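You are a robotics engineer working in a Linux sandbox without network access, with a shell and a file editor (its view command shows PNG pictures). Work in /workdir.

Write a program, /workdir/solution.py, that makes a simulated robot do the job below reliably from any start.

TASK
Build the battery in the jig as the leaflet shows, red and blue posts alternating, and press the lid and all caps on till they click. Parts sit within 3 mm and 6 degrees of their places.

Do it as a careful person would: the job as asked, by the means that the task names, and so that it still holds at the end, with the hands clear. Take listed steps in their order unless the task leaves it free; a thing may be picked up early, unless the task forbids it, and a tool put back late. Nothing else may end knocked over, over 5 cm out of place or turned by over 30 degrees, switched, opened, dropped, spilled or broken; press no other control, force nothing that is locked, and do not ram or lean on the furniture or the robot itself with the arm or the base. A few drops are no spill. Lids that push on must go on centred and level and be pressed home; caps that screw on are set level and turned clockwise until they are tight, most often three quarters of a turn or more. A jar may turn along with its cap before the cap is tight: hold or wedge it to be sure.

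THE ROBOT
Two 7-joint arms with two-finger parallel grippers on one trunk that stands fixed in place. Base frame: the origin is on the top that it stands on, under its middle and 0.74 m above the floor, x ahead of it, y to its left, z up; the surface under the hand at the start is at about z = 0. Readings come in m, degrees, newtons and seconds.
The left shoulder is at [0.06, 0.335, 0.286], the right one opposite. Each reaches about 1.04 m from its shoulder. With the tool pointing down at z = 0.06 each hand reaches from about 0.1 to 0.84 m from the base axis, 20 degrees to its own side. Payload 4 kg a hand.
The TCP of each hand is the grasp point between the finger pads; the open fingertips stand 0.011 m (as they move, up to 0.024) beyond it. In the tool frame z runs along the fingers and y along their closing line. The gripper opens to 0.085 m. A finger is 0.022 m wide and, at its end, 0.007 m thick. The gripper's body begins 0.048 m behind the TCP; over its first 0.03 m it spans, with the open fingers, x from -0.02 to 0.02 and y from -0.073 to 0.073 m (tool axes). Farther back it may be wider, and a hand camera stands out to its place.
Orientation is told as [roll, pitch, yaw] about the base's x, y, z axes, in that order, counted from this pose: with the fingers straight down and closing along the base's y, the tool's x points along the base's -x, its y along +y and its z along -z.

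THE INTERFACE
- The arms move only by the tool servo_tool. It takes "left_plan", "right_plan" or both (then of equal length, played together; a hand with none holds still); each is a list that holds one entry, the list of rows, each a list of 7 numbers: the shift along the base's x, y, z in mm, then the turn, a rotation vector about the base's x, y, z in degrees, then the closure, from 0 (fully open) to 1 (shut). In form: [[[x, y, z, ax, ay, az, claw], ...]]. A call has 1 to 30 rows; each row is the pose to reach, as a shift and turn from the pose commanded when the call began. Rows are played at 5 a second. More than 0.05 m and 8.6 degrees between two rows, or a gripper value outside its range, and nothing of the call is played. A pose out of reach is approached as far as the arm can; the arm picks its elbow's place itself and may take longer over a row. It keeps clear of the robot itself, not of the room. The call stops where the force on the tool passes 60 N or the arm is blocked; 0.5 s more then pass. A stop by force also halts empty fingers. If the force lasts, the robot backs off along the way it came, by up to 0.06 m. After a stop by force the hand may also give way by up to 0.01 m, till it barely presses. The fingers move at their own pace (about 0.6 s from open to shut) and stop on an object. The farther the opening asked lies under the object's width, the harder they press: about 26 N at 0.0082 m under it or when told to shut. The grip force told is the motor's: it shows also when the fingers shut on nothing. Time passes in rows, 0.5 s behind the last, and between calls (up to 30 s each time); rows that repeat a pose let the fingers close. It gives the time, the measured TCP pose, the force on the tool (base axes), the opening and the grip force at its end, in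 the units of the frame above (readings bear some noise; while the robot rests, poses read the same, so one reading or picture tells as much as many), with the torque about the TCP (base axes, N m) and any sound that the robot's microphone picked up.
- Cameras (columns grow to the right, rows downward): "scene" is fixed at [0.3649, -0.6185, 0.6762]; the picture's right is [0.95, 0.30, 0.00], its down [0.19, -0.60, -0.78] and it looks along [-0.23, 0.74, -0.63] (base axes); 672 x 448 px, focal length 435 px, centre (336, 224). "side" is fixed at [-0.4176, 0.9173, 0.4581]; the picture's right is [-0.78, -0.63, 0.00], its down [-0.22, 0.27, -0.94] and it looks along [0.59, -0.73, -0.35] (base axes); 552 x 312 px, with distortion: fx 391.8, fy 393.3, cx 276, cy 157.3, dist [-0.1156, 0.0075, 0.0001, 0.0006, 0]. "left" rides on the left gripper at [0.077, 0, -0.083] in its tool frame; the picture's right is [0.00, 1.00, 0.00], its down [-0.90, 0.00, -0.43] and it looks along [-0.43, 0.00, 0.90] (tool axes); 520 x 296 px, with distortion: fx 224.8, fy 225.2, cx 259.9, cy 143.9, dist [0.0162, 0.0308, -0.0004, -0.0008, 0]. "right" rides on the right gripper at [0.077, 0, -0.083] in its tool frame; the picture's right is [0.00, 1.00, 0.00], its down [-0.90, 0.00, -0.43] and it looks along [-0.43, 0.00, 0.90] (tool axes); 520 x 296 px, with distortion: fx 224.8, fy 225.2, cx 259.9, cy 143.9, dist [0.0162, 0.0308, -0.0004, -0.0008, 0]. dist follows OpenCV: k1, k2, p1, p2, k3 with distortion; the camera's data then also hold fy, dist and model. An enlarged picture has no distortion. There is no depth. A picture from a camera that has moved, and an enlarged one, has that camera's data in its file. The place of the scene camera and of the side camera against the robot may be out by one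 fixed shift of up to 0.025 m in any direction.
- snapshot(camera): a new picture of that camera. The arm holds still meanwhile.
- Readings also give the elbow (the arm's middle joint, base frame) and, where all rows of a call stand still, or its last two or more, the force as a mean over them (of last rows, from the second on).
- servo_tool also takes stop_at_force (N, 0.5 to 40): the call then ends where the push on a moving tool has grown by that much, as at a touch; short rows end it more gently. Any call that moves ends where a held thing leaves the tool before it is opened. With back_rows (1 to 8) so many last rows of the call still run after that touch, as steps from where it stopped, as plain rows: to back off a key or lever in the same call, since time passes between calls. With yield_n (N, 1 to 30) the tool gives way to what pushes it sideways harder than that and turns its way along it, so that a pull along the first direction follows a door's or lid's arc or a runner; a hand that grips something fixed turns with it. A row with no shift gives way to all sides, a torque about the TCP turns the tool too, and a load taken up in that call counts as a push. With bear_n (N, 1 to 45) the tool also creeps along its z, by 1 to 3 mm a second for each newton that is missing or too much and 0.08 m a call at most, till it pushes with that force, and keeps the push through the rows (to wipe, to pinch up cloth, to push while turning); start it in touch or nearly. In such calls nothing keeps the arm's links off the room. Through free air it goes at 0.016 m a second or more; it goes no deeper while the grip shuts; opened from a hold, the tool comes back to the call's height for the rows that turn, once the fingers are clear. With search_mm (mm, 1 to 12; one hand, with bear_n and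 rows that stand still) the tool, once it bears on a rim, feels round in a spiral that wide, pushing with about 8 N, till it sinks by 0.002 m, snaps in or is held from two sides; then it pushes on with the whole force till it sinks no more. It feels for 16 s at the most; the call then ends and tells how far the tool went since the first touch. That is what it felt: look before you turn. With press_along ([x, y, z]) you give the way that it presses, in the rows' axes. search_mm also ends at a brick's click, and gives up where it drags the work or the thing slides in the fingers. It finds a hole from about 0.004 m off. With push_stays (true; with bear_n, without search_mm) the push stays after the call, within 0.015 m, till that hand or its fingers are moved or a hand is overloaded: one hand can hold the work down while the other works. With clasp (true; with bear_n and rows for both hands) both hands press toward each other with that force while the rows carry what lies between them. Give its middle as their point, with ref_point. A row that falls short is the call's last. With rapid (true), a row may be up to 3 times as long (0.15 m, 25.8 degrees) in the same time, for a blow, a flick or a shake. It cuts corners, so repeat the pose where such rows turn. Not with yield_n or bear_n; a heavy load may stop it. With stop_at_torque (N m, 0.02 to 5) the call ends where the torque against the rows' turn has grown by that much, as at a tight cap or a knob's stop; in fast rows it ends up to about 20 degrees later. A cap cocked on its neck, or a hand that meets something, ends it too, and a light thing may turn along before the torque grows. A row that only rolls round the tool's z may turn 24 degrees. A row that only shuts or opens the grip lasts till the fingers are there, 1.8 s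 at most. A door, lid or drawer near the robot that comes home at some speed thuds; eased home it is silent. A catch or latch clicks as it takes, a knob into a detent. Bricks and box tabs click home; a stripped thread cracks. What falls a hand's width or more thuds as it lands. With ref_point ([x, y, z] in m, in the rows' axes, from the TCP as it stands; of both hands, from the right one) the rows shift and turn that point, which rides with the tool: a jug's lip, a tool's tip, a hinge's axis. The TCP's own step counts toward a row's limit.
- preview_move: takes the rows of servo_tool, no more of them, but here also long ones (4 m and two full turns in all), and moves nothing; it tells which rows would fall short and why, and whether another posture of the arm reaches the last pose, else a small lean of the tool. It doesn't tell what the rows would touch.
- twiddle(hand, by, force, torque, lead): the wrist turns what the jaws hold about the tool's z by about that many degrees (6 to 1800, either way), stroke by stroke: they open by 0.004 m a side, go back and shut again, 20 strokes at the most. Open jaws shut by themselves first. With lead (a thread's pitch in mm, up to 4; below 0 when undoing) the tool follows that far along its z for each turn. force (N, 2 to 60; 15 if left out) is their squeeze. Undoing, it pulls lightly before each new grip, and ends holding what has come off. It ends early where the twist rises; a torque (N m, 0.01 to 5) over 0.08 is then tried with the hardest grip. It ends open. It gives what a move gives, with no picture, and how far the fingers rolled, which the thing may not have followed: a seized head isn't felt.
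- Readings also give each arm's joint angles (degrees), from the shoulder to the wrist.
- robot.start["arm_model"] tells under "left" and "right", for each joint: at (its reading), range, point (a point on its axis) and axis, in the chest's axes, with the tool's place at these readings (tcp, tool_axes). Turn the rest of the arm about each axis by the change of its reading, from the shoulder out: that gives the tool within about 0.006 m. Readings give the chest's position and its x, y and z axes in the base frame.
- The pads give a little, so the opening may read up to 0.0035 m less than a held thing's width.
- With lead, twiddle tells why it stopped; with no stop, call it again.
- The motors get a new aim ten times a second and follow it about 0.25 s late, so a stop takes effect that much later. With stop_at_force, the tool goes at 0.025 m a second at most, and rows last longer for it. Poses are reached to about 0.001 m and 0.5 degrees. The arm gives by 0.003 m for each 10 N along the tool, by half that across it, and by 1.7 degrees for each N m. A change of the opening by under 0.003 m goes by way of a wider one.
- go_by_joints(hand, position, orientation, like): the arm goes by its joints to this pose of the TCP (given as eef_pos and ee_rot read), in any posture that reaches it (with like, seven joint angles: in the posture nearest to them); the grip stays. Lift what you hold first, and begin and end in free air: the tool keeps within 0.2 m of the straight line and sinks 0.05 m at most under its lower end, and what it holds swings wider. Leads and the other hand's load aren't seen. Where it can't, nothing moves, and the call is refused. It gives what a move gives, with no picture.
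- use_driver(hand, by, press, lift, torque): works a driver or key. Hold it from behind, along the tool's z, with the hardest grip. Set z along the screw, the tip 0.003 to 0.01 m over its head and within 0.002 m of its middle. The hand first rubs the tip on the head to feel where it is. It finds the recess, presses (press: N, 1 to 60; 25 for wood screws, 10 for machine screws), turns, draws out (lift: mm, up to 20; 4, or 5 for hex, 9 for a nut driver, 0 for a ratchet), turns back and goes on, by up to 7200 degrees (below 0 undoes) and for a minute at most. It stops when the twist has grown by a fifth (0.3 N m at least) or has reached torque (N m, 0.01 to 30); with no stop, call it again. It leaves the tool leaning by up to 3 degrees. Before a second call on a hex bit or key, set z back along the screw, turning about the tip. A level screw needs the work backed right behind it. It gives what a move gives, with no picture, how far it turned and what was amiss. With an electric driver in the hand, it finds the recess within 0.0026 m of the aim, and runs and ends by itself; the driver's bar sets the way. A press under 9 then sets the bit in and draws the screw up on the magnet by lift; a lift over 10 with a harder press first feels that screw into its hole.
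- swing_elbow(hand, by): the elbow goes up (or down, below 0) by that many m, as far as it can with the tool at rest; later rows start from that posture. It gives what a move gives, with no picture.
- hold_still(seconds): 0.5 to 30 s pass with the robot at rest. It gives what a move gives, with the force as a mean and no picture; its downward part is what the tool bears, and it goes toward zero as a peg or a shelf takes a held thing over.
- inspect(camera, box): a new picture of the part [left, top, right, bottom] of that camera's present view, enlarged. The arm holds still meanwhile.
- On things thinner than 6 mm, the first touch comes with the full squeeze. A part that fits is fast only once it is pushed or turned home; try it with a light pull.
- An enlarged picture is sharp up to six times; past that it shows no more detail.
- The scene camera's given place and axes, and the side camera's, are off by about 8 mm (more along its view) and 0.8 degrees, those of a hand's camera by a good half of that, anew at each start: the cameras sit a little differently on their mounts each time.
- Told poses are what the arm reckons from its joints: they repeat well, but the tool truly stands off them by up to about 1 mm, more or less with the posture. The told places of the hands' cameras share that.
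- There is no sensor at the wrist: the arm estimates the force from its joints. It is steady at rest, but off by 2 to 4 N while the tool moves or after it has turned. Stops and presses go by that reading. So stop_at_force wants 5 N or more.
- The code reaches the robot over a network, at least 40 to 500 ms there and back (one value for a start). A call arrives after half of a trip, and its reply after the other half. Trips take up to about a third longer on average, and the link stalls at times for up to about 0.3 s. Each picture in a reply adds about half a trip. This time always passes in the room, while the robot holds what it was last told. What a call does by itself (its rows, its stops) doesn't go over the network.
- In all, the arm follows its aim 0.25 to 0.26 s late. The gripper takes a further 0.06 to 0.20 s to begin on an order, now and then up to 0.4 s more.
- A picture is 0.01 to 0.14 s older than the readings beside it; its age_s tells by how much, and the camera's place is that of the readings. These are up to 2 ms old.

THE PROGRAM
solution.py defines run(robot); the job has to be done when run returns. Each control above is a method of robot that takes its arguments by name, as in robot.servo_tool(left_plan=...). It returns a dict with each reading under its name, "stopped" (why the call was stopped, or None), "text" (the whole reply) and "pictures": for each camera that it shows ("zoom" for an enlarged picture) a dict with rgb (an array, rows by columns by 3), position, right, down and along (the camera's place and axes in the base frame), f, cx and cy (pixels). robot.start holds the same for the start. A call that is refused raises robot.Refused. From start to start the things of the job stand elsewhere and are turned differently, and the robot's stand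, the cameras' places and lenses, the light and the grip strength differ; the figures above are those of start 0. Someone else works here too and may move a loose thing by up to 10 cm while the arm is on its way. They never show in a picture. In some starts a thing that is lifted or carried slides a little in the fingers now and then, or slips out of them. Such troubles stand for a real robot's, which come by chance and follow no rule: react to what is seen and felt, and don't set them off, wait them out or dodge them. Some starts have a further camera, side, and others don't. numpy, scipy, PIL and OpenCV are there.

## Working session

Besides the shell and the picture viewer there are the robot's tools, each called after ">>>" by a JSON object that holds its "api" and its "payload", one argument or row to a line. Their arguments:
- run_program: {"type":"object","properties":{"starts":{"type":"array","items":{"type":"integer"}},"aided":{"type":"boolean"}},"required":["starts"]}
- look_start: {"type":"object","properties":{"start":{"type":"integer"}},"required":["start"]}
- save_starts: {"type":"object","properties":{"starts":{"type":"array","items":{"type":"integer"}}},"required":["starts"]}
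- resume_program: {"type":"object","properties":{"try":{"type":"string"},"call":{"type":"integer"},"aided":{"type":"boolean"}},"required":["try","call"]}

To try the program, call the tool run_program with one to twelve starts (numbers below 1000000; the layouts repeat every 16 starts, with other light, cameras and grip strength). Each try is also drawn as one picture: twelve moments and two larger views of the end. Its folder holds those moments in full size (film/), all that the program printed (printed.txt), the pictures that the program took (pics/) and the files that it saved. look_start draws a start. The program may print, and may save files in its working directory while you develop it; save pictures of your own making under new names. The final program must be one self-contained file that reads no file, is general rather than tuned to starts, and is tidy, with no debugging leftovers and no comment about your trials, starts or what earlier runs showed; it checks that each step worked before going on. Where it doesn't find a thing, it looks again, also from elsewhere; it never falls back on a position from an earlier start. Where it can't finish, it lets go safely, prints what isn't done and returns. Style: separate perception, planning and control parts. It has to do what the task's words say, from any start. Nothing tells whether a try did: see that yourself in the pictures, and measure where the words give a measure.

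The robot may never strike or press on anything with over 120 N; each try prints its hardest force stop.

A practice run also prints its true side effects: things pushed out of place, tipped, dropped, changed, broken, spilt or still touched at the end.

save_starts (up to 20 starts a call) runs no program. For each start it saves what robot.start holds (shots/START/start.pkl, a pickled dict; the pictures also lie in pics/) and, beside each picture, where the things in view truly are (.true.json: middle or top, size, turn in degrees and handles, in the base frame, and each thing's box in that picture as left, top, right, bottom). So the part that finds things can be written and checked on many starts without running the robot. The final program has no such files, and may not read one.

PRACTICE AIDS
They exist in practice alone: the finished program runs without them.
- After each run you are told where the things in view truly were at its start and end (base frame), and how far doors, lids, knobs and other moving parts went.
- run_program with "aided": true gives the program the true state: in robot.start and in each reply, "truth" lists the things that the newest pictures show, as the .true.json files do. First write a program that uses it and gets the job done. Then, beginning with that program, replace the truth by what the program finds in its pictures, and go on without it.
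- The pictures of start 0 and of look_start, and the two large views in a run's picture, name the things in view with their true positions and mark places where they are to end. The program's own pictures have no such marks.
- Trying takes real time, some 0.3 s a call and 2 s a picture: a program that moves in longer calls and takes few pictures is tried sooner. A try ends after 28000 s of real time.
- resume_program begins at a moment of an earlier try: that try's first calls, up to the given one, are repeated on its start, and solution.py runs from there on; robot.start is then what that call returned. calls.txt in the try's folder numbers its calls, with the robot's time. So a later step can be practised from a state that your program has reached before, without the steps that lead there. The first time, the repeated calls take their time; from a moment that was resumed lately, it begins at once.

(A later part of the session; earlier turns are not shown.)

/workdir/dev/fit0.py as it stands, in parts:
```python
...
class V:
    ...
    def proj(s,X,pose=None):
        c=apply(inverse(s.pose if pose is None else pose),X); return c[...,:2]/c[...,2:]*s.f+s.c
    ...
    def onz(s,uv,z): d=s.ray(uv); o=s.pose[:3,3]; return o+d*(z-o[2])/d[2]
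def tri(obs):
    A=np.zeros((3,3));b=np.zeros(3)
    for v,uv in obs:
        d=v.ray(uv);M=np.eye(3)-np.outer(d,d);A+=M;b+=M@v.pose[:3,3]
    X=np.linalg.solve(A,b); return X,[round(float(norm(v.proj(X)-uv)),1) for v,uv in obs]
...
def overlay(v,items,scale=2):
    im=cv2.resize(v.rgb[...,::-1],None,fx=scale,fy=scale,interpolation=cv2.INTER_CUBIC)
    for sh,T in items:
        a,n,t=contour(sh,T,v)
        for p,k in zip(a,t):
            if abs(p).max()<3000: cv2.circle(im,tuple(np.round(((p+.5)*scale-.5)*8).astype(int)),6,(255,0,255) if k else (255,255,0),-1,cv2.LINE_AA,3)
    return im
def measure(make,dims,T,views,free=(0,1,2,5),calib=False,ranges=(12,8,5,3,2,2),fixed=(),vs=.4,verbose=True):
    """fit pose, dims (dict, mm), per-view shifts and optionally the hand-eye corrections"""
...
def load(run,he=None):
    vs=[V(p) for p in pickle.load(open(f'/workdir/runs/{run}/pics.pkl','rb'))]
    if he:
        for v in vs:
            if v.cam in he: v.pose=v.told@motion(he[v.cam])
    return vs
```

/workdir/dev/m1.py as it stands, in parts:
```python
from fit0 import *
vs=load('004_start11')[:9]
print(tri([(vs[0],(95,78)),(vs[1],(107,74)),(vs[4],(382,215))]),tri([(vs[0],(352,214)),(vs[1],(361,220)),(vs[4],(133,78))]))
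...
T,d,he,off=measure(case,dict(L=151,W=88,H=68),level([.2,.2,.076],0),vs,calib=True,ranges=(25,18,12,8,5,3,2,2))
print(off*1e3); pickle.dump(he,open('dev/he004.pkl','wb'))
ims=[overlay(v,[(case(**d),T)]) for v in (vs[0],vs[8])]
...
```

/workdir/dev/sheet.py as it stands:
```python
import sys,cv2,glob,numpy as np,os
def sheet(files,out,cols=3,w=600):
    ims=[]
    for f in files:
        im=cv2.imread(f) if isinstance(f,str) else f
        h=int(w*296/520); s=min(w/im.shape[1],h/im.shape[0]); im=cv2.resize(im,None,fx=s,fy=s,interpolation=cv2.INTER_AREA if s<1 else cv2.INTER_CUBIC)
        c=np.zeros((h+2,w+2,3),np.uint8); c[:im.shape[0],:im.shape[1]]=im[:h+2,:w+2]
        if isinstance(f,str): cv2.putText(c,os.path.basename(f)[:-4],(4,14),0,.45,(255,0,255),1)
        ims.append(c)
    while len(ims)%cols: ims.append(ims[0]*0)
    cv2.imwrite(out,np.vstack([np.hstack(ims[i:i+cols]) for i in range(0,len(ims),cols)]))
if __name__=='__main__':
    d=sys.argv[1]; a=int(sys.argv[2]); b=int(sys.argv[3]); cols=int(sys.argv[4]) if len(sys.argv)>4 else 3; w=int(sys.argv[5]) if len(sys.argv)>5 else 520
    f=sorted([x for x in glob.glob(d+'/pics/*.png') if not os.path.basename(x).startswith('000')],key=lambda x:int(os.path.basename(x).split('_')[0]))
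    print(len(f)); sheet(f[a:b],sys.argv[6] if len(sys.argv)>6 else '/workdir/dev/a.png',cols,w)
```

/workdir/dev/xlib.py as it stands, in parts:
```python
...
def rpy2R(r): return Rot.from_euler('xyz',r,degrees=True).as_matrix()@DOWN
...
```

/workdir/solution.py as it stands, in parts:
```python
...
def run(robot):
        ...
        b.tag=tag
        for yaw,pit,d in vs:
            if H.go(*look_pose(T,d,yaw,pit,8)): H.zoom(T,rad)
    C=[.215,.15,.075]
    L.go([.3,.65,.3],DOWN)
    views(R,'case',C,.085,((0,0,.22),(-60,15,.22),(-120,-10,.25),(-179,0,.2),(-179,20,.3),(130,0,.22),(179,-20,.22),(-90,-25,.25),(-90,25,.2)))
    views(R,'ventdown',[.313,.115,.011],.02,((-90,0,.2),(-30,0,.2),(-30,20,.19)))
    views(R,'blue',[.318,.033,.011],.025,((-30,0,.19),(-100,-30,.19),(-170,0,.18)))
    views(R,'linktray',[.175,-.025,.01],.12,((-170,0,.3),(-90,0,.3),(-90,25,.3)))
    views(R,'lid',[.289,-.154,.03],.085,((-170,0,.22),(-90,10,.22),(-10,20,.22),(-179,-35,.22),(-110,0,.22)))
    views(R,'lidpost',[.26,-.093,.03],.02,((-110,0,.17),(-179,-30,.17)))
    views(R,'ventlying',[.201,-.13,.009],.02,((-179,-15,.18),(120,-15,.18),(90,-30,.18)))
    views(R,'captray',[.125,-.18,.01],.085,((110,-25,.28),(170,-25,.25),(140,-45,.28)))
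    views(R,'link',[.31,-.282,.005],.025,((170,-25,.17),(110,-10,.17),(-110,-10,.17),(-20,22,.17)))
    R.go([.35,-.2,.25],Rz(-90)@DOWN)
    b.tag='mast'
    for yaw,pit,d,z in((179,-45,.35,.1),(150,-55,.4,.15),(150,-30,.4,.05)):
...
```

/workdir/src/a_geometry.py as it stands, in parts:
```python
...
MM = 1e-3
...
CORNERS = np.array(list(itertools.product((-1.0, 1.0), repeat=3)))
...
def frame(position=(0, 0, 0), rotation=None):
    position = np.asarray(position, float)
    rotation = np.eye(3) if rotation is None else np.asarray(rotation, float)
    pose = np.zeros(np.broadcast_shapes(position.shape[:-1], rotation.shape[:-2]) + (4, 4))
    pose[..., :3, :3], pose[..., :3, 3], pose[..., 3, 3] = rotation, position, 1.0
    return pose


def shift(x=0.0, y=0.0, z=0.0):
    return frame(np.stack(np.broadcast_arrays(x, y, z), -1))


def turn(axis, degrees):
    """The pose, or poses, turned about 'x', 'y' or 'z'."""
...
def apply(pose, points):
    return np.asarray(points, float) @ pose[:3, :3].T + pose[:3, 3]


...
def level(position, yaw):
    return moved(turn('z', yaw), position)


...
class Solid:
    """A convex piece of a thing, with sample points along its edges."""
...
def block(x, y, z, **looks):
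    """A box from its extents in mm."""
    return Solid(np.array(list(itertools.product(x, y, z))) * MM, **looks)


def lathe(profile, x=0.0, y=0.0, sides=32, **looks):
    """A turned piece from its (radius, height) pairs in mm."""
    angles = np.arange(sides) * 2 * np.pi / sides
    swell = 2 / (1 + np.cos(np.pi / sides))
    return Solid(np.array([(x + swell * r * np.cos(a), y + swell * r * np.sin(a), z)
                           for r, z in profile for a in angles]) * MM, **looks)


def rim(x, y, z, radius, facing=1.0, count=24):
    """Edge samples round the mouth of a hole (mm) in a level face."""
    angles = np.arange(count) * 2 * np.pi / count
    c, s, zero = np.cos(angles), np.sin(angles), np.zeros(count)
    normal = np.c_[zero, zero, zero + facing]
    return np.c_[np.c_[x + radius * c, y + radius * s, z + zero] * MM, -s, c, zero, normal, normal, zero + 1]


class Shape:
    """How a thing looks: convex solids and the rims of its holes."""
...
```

View /workdir/dev/a.png

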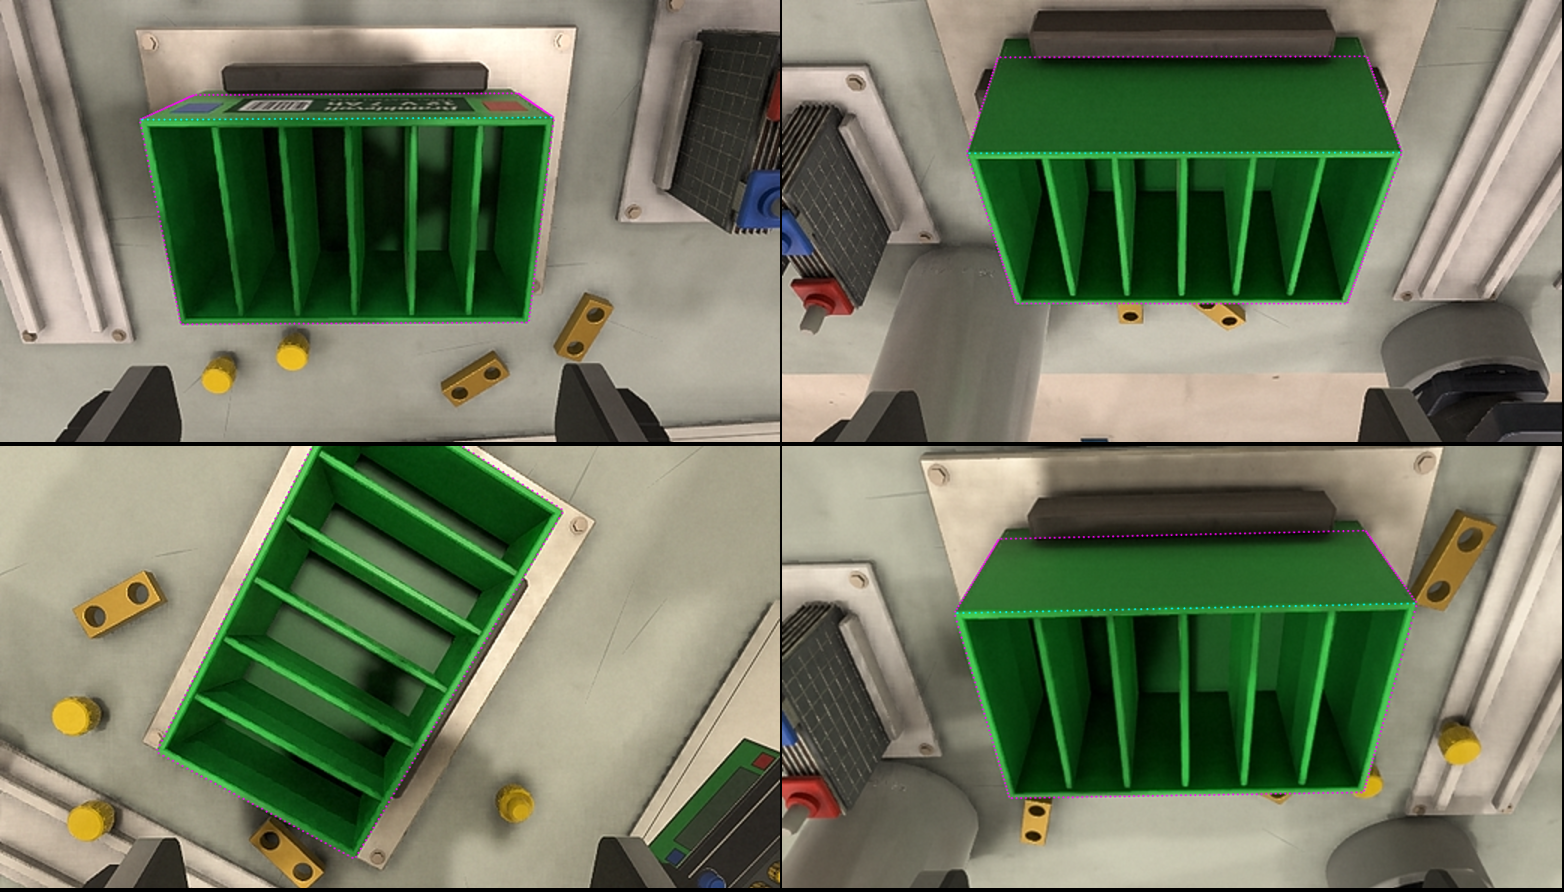

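```bash
cd /workdir; cat > dev/m2.py <<'EOF'
from fit0 import *
he=pickle.load(open('dev/he006.pkl','rb')); A=load('006_start2',he); tag=lambda *t:[v for v in A if v.p['tag'] in t]
ims=[]
def link(L,W,H,p,r): return Shape([block((-L/2,L/2),(-W/2,W/2),(-H/2,H/2),tint='yellow',spacing=.001)],[rim(s*p/2,0,f*H/2,r,f) for s in(-1,1) for f in (-1,1)])
T,d,_,_=measure(link,dict(L=41,W=16,H=10,p=24.7,r=5.3),level([.31,-.282,.005],7),tag('link'),ranges=(15,10,8,5,3,2,2)); ims+=[overlay(tag('link')[0],[(link(**d),T)])]
def vent(R,r,rt,rb,h1,ch,cb,H): return Shape([lathe([(rb,-11),(r,-11+cb),(r,h1)],tint='yellow',spacing=.001),lathe([(R,h1),(R,H-ch),(rt,H)],tint='yellow',spacing=.001)])
dv=dict(R=9.2,r=5,rt=8,rb=3.6,h1=-1,ch=1,cb=2,H=11)
T,d,_,_=measure(vent,dv,level([.313,.115,.011],0)@turn('x',180),tag('ventdown'),free=(0,1,2),ranges=(15,10,8,5,3,2,2),fixed=('h1','ch','cb','H')); ims+=[overlay(tag('ventdown')[0],[(vent(**d),T)])]
vv=[A[i] for i in (14,16,17,19,20,23,24,25)]
T,d,_,_=measure(vent,dv,shift(.201,-.13,.009)@turn('y',90),vv,free=(0,1,2,3,4),ranges=(10,8,5,3,2,2,2),fixed=('rt','rb')); ims+=[overlay(A[23],[(vent(**d),T)])]
def term(R,rt,ch,H): return Shape([lathe([(R,0),(R,H-ch),(rt,H)],tint='blue',spacing=.001)])
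X,e=tri([(A[11],(230,125)),(A[12],(252,135)),(A[13],(287,135))]); print(X,e)
T,d,_,_=measure(term,dict(R=8.5,rt=7,ch=3,H=18),level([X[0],X[1],0],0),tag('blue'),free=(0,1,2),ranges=(15,10,8,5,3,2,2)); ims+=[overlay(A[12],[(term(**d),T)])]
def lid(L,W,H,l,w,h,p,r,tx,ty,tr,td,pr,ph,pt,pc):
    s=[block((-W/2,W/2),(-L/2,L/2),(0,H),spacing=.003),block((-w/2,w/2),(-l/2,l/2),(H,h),spacing=.003)]
    for k,t in((1,'red'),(-1,'blue')): s+=[lathe([(tr,H),(tr,td)],tx,k*ty,tint=t),lathe([(pr,td),(pr,ph-pc),(pt,ph)],tx,k*ty)]
    return Shape(s,[rim(0,(i-2.5)*p,h,r) for i in range(6)])
print(tri([(A[21],(232,165)),(A[22],(267,199)),(A[17],(194,26))]),tri([(A[17],(264,22)),(A[18],(371,125)),(A[20],(220,27))]),tri([(A[18],(375,29)),(A[20],(117,38)),(A[22],(159,203))]))
T,d,_,_=measure(lid,dict(L=157,W=94,H=22,l=146,w=26,h=36,p=24.7,r=5.7,tx=-29,ty=61.8,tr=11,td=23.5,pr=4.5,ph=38,pt=3.8,pc=1),level([.289,-.154,0],3),tag('lid','lidpost'),ranges=(8,8,8,5,5,3,2,2))
ims+=[overlay(A[i],[(lid(**d),T)]) for i in (19,21,22)]
def group(L,W,H,px,sl,sw,s0,s1,cr,c1,pr,ph,pt,pc):
    s=[block((-L/2,L/2),(-W/2,W/2),(0,H),spacing=.003)]
    for k,t in((-1,'red'),(1,'blue')): s+=[block((k*px-sl/2,k*px+sl/2),(-sw/2,sw/2),(s0,s1),tint=t),lathe([(cr,s1),(cr,c1)],k*px,0,tint=t),lathe([(pr,c1),(pr,ph-pc),(pt,ph)],k*px,0,sides=16)]
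    return Shape(s)
print(tri([(A[40],(161,180)),(A[33],(273,80)),(A[39],(211,184))]),tri([(A[40],(232,80)),(A[33],(296,118)),(A[41],(231,90))]))
T,d,_,_=measure(group,dict(L=79,W=20,H=62,px=22,sl=24,sw=19,s0=67,s1=71,cr=6.5,c1=74,pr=3.8,ph=87,pt=2.5,pc=2.5),level([.17,.56,.006],0),tag('group','grouptop'),ranges=(8,8,8,5,5,3,2,2))
ims+=[overlay(A[i],[(group(**d),T)]) for i in (38,41,43)]
sheet(ims,'dev/a.png',3,600)
EOF
python3 dev/m2.py
```

```text
n 774 med 0.18 pos [ 309.1923 -282.8856    5.4274] yaw 7.46 z [0. 0. 1.] off rms [0.11 0.18 0.1 ]
{'L': 41.02, 'W': 15.44, 'H': 10.12, 'p': 24.58, 'r': 5.37} {}
n 496 med 0.18 pos [312.1665 114.32    11.7214] yaw 0.0 z [ 0. -0. -1.] off rms [0.07 0.04 0.01]
{'R': 9.04, 'r': 5.51, 'rt': 8.0, 'rb': 4.02, 'h1': -1.0, 'ch': 1.0, 'cb': 2.0, 'H': 11.0} {}
n 1132 med 0.23 pos [ 200.3629 -130.2779    9.3124] yaw 7.66 z [0.9998 0.0214 0.0032] off rms [0.34 0.1  0.15]
{'R': 9.02, 'r': 5.42, 'rt': 8.0, 'rb': 3.6, 'h1': -0.68, 'ch': 1.64, 'cb': 2.48, 'H': 11.48} {}
[0.3153 0.0278 0.0078] [0.6, 1.0, 1.3]
n 374 med 0.1 pos [315.32    27.988    0.3602] yaw 0.0 z [0. 0. 1.] off rms [0.07 0.06 0.02]
{'R': 9.53, 'rt': 8.06, 'ch': 4.42, 'H': 17.15} {}
(array([ 0.2557, -0.0944,  0.0401]), [2.7, 1.3, 0.8]) (array([ 0.2917, -0.0922,  0.0391]), [1.2, 0.7, 0.6]) (array([ 0.2384, -0.0781,  0.027 ]), [0.5, 0.1, 1.7])
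n 2811 med 0.17 pos [ 288.8339 -153.8932    1.3197] yaw 3.03 z [0. 0. 1.] off rms [0.07 0.07 0.12]
{'L': 157.62, 'W': 94.43, 'H': 25.18, 'l': 148.47, 'w': 15.19, 'h': 37.89, 'p': 24.56, 'r': 8.76, 'tx': -30.09, 'ty': 61.47, 'tr': 10.99, 'td': 27.89, 'pr': 5.04, 'ph': 38.92, 'pt': 4.03, 'pc': 2.68} {}
(array([0.1475, 0.5614, 0.0919]), [4.6, 1.3, 2.5]) (array([0.1598, 0.5712, 0.0728]), [2.5, 2.2, 2.5])
n 3920 med 0.29 pos [169.6709 560.5968   5.5901] yaw -0.03 z [0. 0. 1.] off rms [0.32 0.29 0.13]
{'L': 77.84, 'W': 19.71, 'H': 62.78, 'px': 22.28, 'sl': 23.84, 'sw': 19.84, 's0': 64.33, 's1': 69.38, 'cr': 6.59, 'c1': 73.05, 'pr': 4.07, 'ph': 87.19, 'pt': 2.57, 'pc': 2.29} {}
```

View /workdir/dev/a.png

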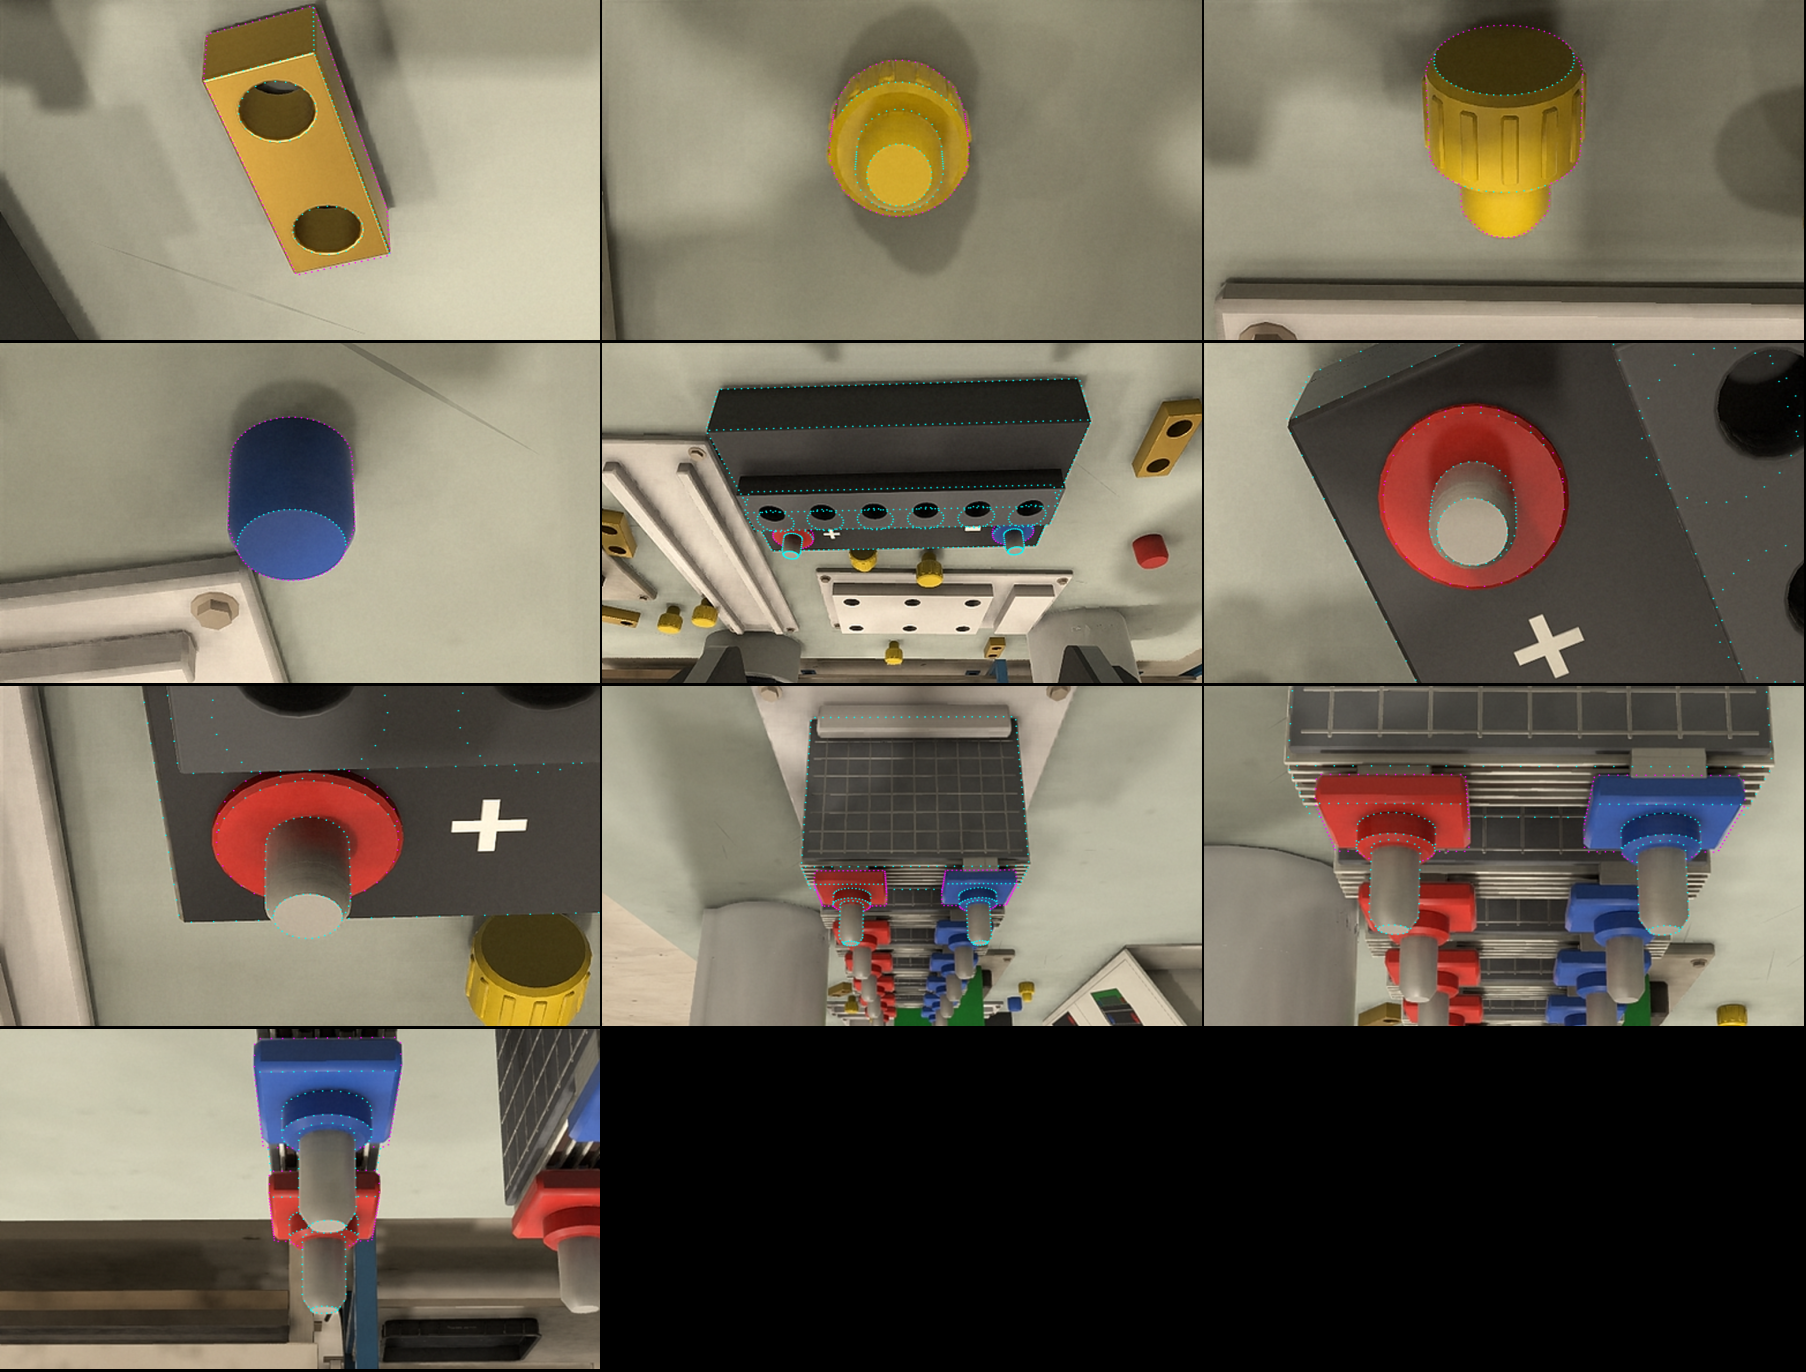

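```bash
cd /workdir; cat > dev/m3.py <<'EOF'
from fit0 import *
he=pickle.load(open('dev/he006.pkl','rb')); A=load('006_start2',he); tag=lambda *t:[v for v in A if v.p['tag'] in t]
B=load('004_start11',pickle.load(open('dev/he004.pkl','rb')))
ims=[]
def lid(L,W,H,l,w,sx,h,p,r,tx,ty,tr,td,pr,ph,pt,pc):
    s=[block((-W/2,W/2),(-L/2,L/2),(0,H),spacing=.003),block((sx-w/2,sx+w/2),(-l/2,l/2),(H,h),spacing=.003)]
    for k,t in((1,'red'),(-1,'blue')): s+=[lathe([(tr,H),(tr,td)],tx,k*ty,tint=t),lathe([(pr,td),(pr,ph-pc),(pt,ph)],tx,k*ty)]
    return Shape(s,[rim(sx,(i-2.5)*p,h,r) for i in range(6)])
T,d,_,_=measure(lid,dict(L=157.6,W=94.4,H=26,l=148,w=27,sx=6,h=39,p=24.6,r=5.8,tx=-30,ty=61.5,tr=11,td=28,pr=5,ph=40,pt=4,pc=2.5),level([.2888,-.1539,0],3),tag('lid','lidpost'),ranges=(5,5,3,2,2))
ims+=[overlay(A[i],[(lid(**d),T)]) for i in (19,21)]
def group(L,W,H,px,sl,sw,s0,s1,cr,c1,pr,ph,pt,pc,b):
    s=[block((-L/2,L/2),(-W/2,W/2),(0,H),spacing=.003)]
    for k,t in((-1,'red'),(1,'blue')):
        half=np.array([sl/2,sw/2,(s1-s0)/2]); vs=np.vstack([CORNERS*(half-b*(1-e)) for e in np.eye(3)])+[k*px,0,(s0+s1)/2]
        s+=[Solid(vs*MM,tint=t),lathe([(cr,s1),(cr,c1)],k*px,0,tint=t),lathe([(pr,c1),(pr,ph-pc),(pt,ph)],k*px,0,sides=16)]
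    return Shape(s)
T,d,_,_=measure(group,dict(L=78.6,W=19.7,H=62,px=22.2,sl=24,sw=19.7,s0=64,s1=70,cr=6.5,c1=73,pr=4,ph=87,pt=2.5,pc=2.5,b=.8),level([.17,.5605,.006],0),tag('group','grouptop'),ranges=(5,5,3,2,2))
ims+=[overlay(A[i],[(group(**d),T)]) for i in (40,)]
def case(L,W,H,t,dt,dz,p,PL,PW,b0,bl,bh,e0,el,gap):
    s=[block((k*W/2,k*(W/2-t)),(-L/2,L/2),(-H,0),tint='green',spacing=.003) for k in(-1,1)]+[block((-W/2,W/2),(k*L/2,k*(L/2-t)),(-H,0),tint='green',spacing=.003) for k in(-1,1)]
    s+=[block((-W/2+t,W/2-t),(i*p-dt/2,i*p+dt/2),(-H,-dz),tint='green',spacing=.003) for i in range(-2,3)]+[block((-W/2,W/2),(-L/2,L/2),(-H,-H+2),tint='green',spacing=None)]
    s+=[block((-PW/2,PW/2),(-PL/2,PL/2),(-84,-H),spacing=.003)]
    s+=[block((k*(W/2+gap),k*b0),(-bl/2,bl/2),(-H,-bh),spacing=.003) for k in(-1,1)]+[block((-el/2,el/2),(k*(L/2+gap),k*e0),(-H,-bh),spacing=.003) for k in(-1,1)]
    return Shape(s)
print('jig',B[0].onz((91,19),.008),B[0].onz((384,18),.008),B[0].onz((148,44),.024),B[0].onz((326,43),.024),B[3].onz((157,50),.024),B[3].onz((231,2),.024))
T,d,_,_=measure(case,dict(L=150.5,W=87,H=76,t=2.5,dt=2,dz=3,p=24.6,PL=200,PW=137,b0=56,bl=120,bh=60,e0=88,el=60,gap=.3),level([.2009,.1998,.0838],.3),B[:9],ranges=(3,8,5,5,3,2,2),fixed=('gap',))
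ims+=[overlay(B[i],[(case(**d),T)]) for i in (3,8)]
print('linktray',A[15].onz((106,96),.006),A[15].onz((424,98),.006),A[15].onz((410,176),.006),A[15].onz((121,115),.014),A[15].onz((409,124),.014),A[15].onz((400,166),.014),A[15].onz((400,160),.014))
print('captray',[ (A[24].onz(u,z)*1e3).round(0) for u,z in (((79,87),.006),((467,25),.006),((435,182),.006),((104,121),.018),((344,83),.018),((346,190),.018),((157,212),.018),((378,78),.018),((444,68),.018),((372,187),.018))])
print(tri([(A[24],(344,83)),(A[25],(297,80))]),tri([(A[24],(378,78)),(A[25],(322,64))]))
print('rack',[(A[44].onz(u,.006)*1e3).round(0) for u in((33,20),(492,86))],(A[33].onz((326,37),.006)*1e3).round(0),(A[33].onz((326,259),.006)*1e3).round(0),tri([(A[38],(186,27)),(A[39],(196,72))]),tri([(A[38],(353,43)),(A[39],(342,83))]))
print('mast',tri([(A[30],(228,115)),(A[31],(211,100)),(A[32],(205,150))]),tri([(A[30],(291,115)),(A[31],(253,88)),(A[32],(243,127))]),tri([(A[31],(247,79)),(A[30],(290,99))]),tri([(A[30],(260,138)),(A[31],(263,117)),(A[32],(262,176))]),tri([(A[31],(288,140)),(A[32],(289,217))]))
print('mastbase',A[30].onz((260,43),0),[(z,(A[30].onz((217,88),z)*1e3).round(0),(A[30].onz((260,67),z)*1e3).round(0)) for z in (.03,.04,.05)])
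sheet(ims,'dev/a.png',3,600)
# gripper in tool frame
from xlib import rpy2R
out=[]
for i,ax in((52,1),(53,1),(55,1),(58,0),(57,0),(51,1)):
    v=A[i];r=v.p['read'];Tt=frame(r['left_eef_pos'],rpy2R(r['left_ee_rot'])); big=i in(51,57); sc=1.2 if big else 3
    zz,uu=np.mgrid[-450:90,-300:300]/sc; P=np.zeros(zz.shape+(3,));P[...,ax]=uu*MM;P[...,2]=zz*MM
    if not big and ax==1: P[...,0]=.011
    im=cv2.remap(v.rgb[...,::-1].copy(),v.proj(apply(Tt,P)).astype(np.float32),None,cv2.INTER_CUBIC); im=(255*(im/255.)**.6).astype(np.uint8)
    st=50 if big else 10
    for g in range(-400,300,st):
        cv2.line(im,(int(300+g*sc),0),(int(300+g*sc),540),(255,150,0),1);cv2.line(im,(0,int(450+g*sc)),(600,int(450+g*sc)),(255,150,0),1)
        if g%(2*st)==0: cv2.putText(im,str(g),(int(300+g*sc),535),0,.4,(0,0,255),1);cv2.putText(im,str(g),(0,int(450+g*sc)),0,.4,(0,0,255),1)
    cv2.putText(im,str(r['left_grip_width']),(40,20),0,.6,(0,0,255),2); out.append(im)
cv2.imwrite('dev/b.png',np.vstack([np.hstack(out[:3]),np.hstack(out[3:])]))
EOF
python3 dev/m3.py
```

```text
n 3575 med 0.18 pos [ 288.5863 -153.9004    0.7865] yaw 3.03 z [0. 0. 1.] off rms [0.12 0.13 0.16]
{'L': 157.67, 'W': 94.34, 'H': 25.79, 'l': 148.67, 'w': 27.31, 'sx': 6.06, 'h': 38.22, 'p': 24.57, 'r': 6.18, 'tx': -30.1, 'ty': 61.52, 'tr': 10.99, 'td': 28.28, 'pr': 5.05, 'ph': 39.34, 'pt': 4.04, 'pc': 2.93} {}
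n 4953 med 0.21 pos [169.6913 560.601    5.7095] yaw -0.05 z [0. 0. 1.] off rms [0.35 0.3  0.13]
{'L': 77.81, 'W': 19.72, 'H': 62.67, 'px': 22.27, 'sl': 24.32, 'sw': 20.24, 's0': 63.78, 's1': 68.96, 'cr': 6.57, 'c1': 72.92, 'pr': 4.07, 'ph': 87.09, 'pt': 2.57, 'pc': 2.32, 'b': 0.99} {}
jig [0.1305 0.0972 0.008 ] [0.1298 0.3027 0.008 ] [0.1455 0.1396 0.024 ] [0.1448 0.2605 0.024 ] [0.1703 0.2862 0.024 ] [0.2297 0.2863 0.024 ]
n 8033 med 0.2 pos [200.899  199.7765  83.9107] yaw 0.32 z [0. 0. 1.] off rms [0.2  0.15 0.09]
{'L': 150.19, 'W': 86.78, 'H': 74.47, 't': 2.6, 'dt': 2.66, 'dz': 2.84, 'p': 24.57, 'PL': 204.89, 'PW': 140.68, 'b0': 56.05, 'bl': 120.33, 'bh': 58.34, 'e0': 87.65, 'el': 59.49, 'gap': 0.3} {}
linktray [0.0551 0.0099 0.006 ] [0.304  0.0073 0.006 ] [ 0.3047 -0.0589  0.006 ] [ 0.0673 -0.0031  0.014 ] [ 0.2926 -0.0112  0.014 ] [ 0.2913 -0.0465  0.014 ] [ 0.2904 -0.0412  0.014 ]
captray [array([174., -94.,   6.]), array([ 174., -287.,    6.]), array([  64., -288.,    6.]), array([ 160., -104.,   18.]), array([ 161., -229.,   18.]), array([  81., -229.,   18.]), array([  81., -104.,   18.]), array([ 161., -245.,   18.]), array([ 161., -276.,   18.]), array([  81., -245.,   18.])]
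(array([ 0.1549, -0.2299,  0.0085]), [1.5, 1.6]) (array([ 0.1569, -0.2462,  0.0095]), [4.0, 4.4])
rack [array([228., 589.,   6.]), array([231., 294.,   6.])] [113. 590.   6.] [228. 591.   6.] (array([0.1344, 0.5755, 0.01  ]), [0.9, 0.8]) (array([0.2055, 0.5718, 0.0157]), [0.2, 0.2])
mast (array([0.0705, 0.0248, 0.1049]), [2.7, 3.6, 4.1]) (array([ 0.0786, -0.032 ,  0.1096]), [4.1, 6.0, 6.6]) (array([ 0.0772, -0.0285,  0.0978]), [3.5, 4.0]) (array([-0.0018, -0.0023,  0.0981]), [8.1, 7.8, 1.8]) (array([-0.0704, -0.0072,  0.1199]), [0.9, 1.0])
mastbase [ 0.0476 -0.0016  0.    ] [(0.03, array([13., 49., 30.]), array([45., -1., 30.])), (0.04, array([25., 47., 40.]), array([57., -2., 40.])), (0.05, array([38., 44., 50.]), array([68., -2., 50.]))]
```

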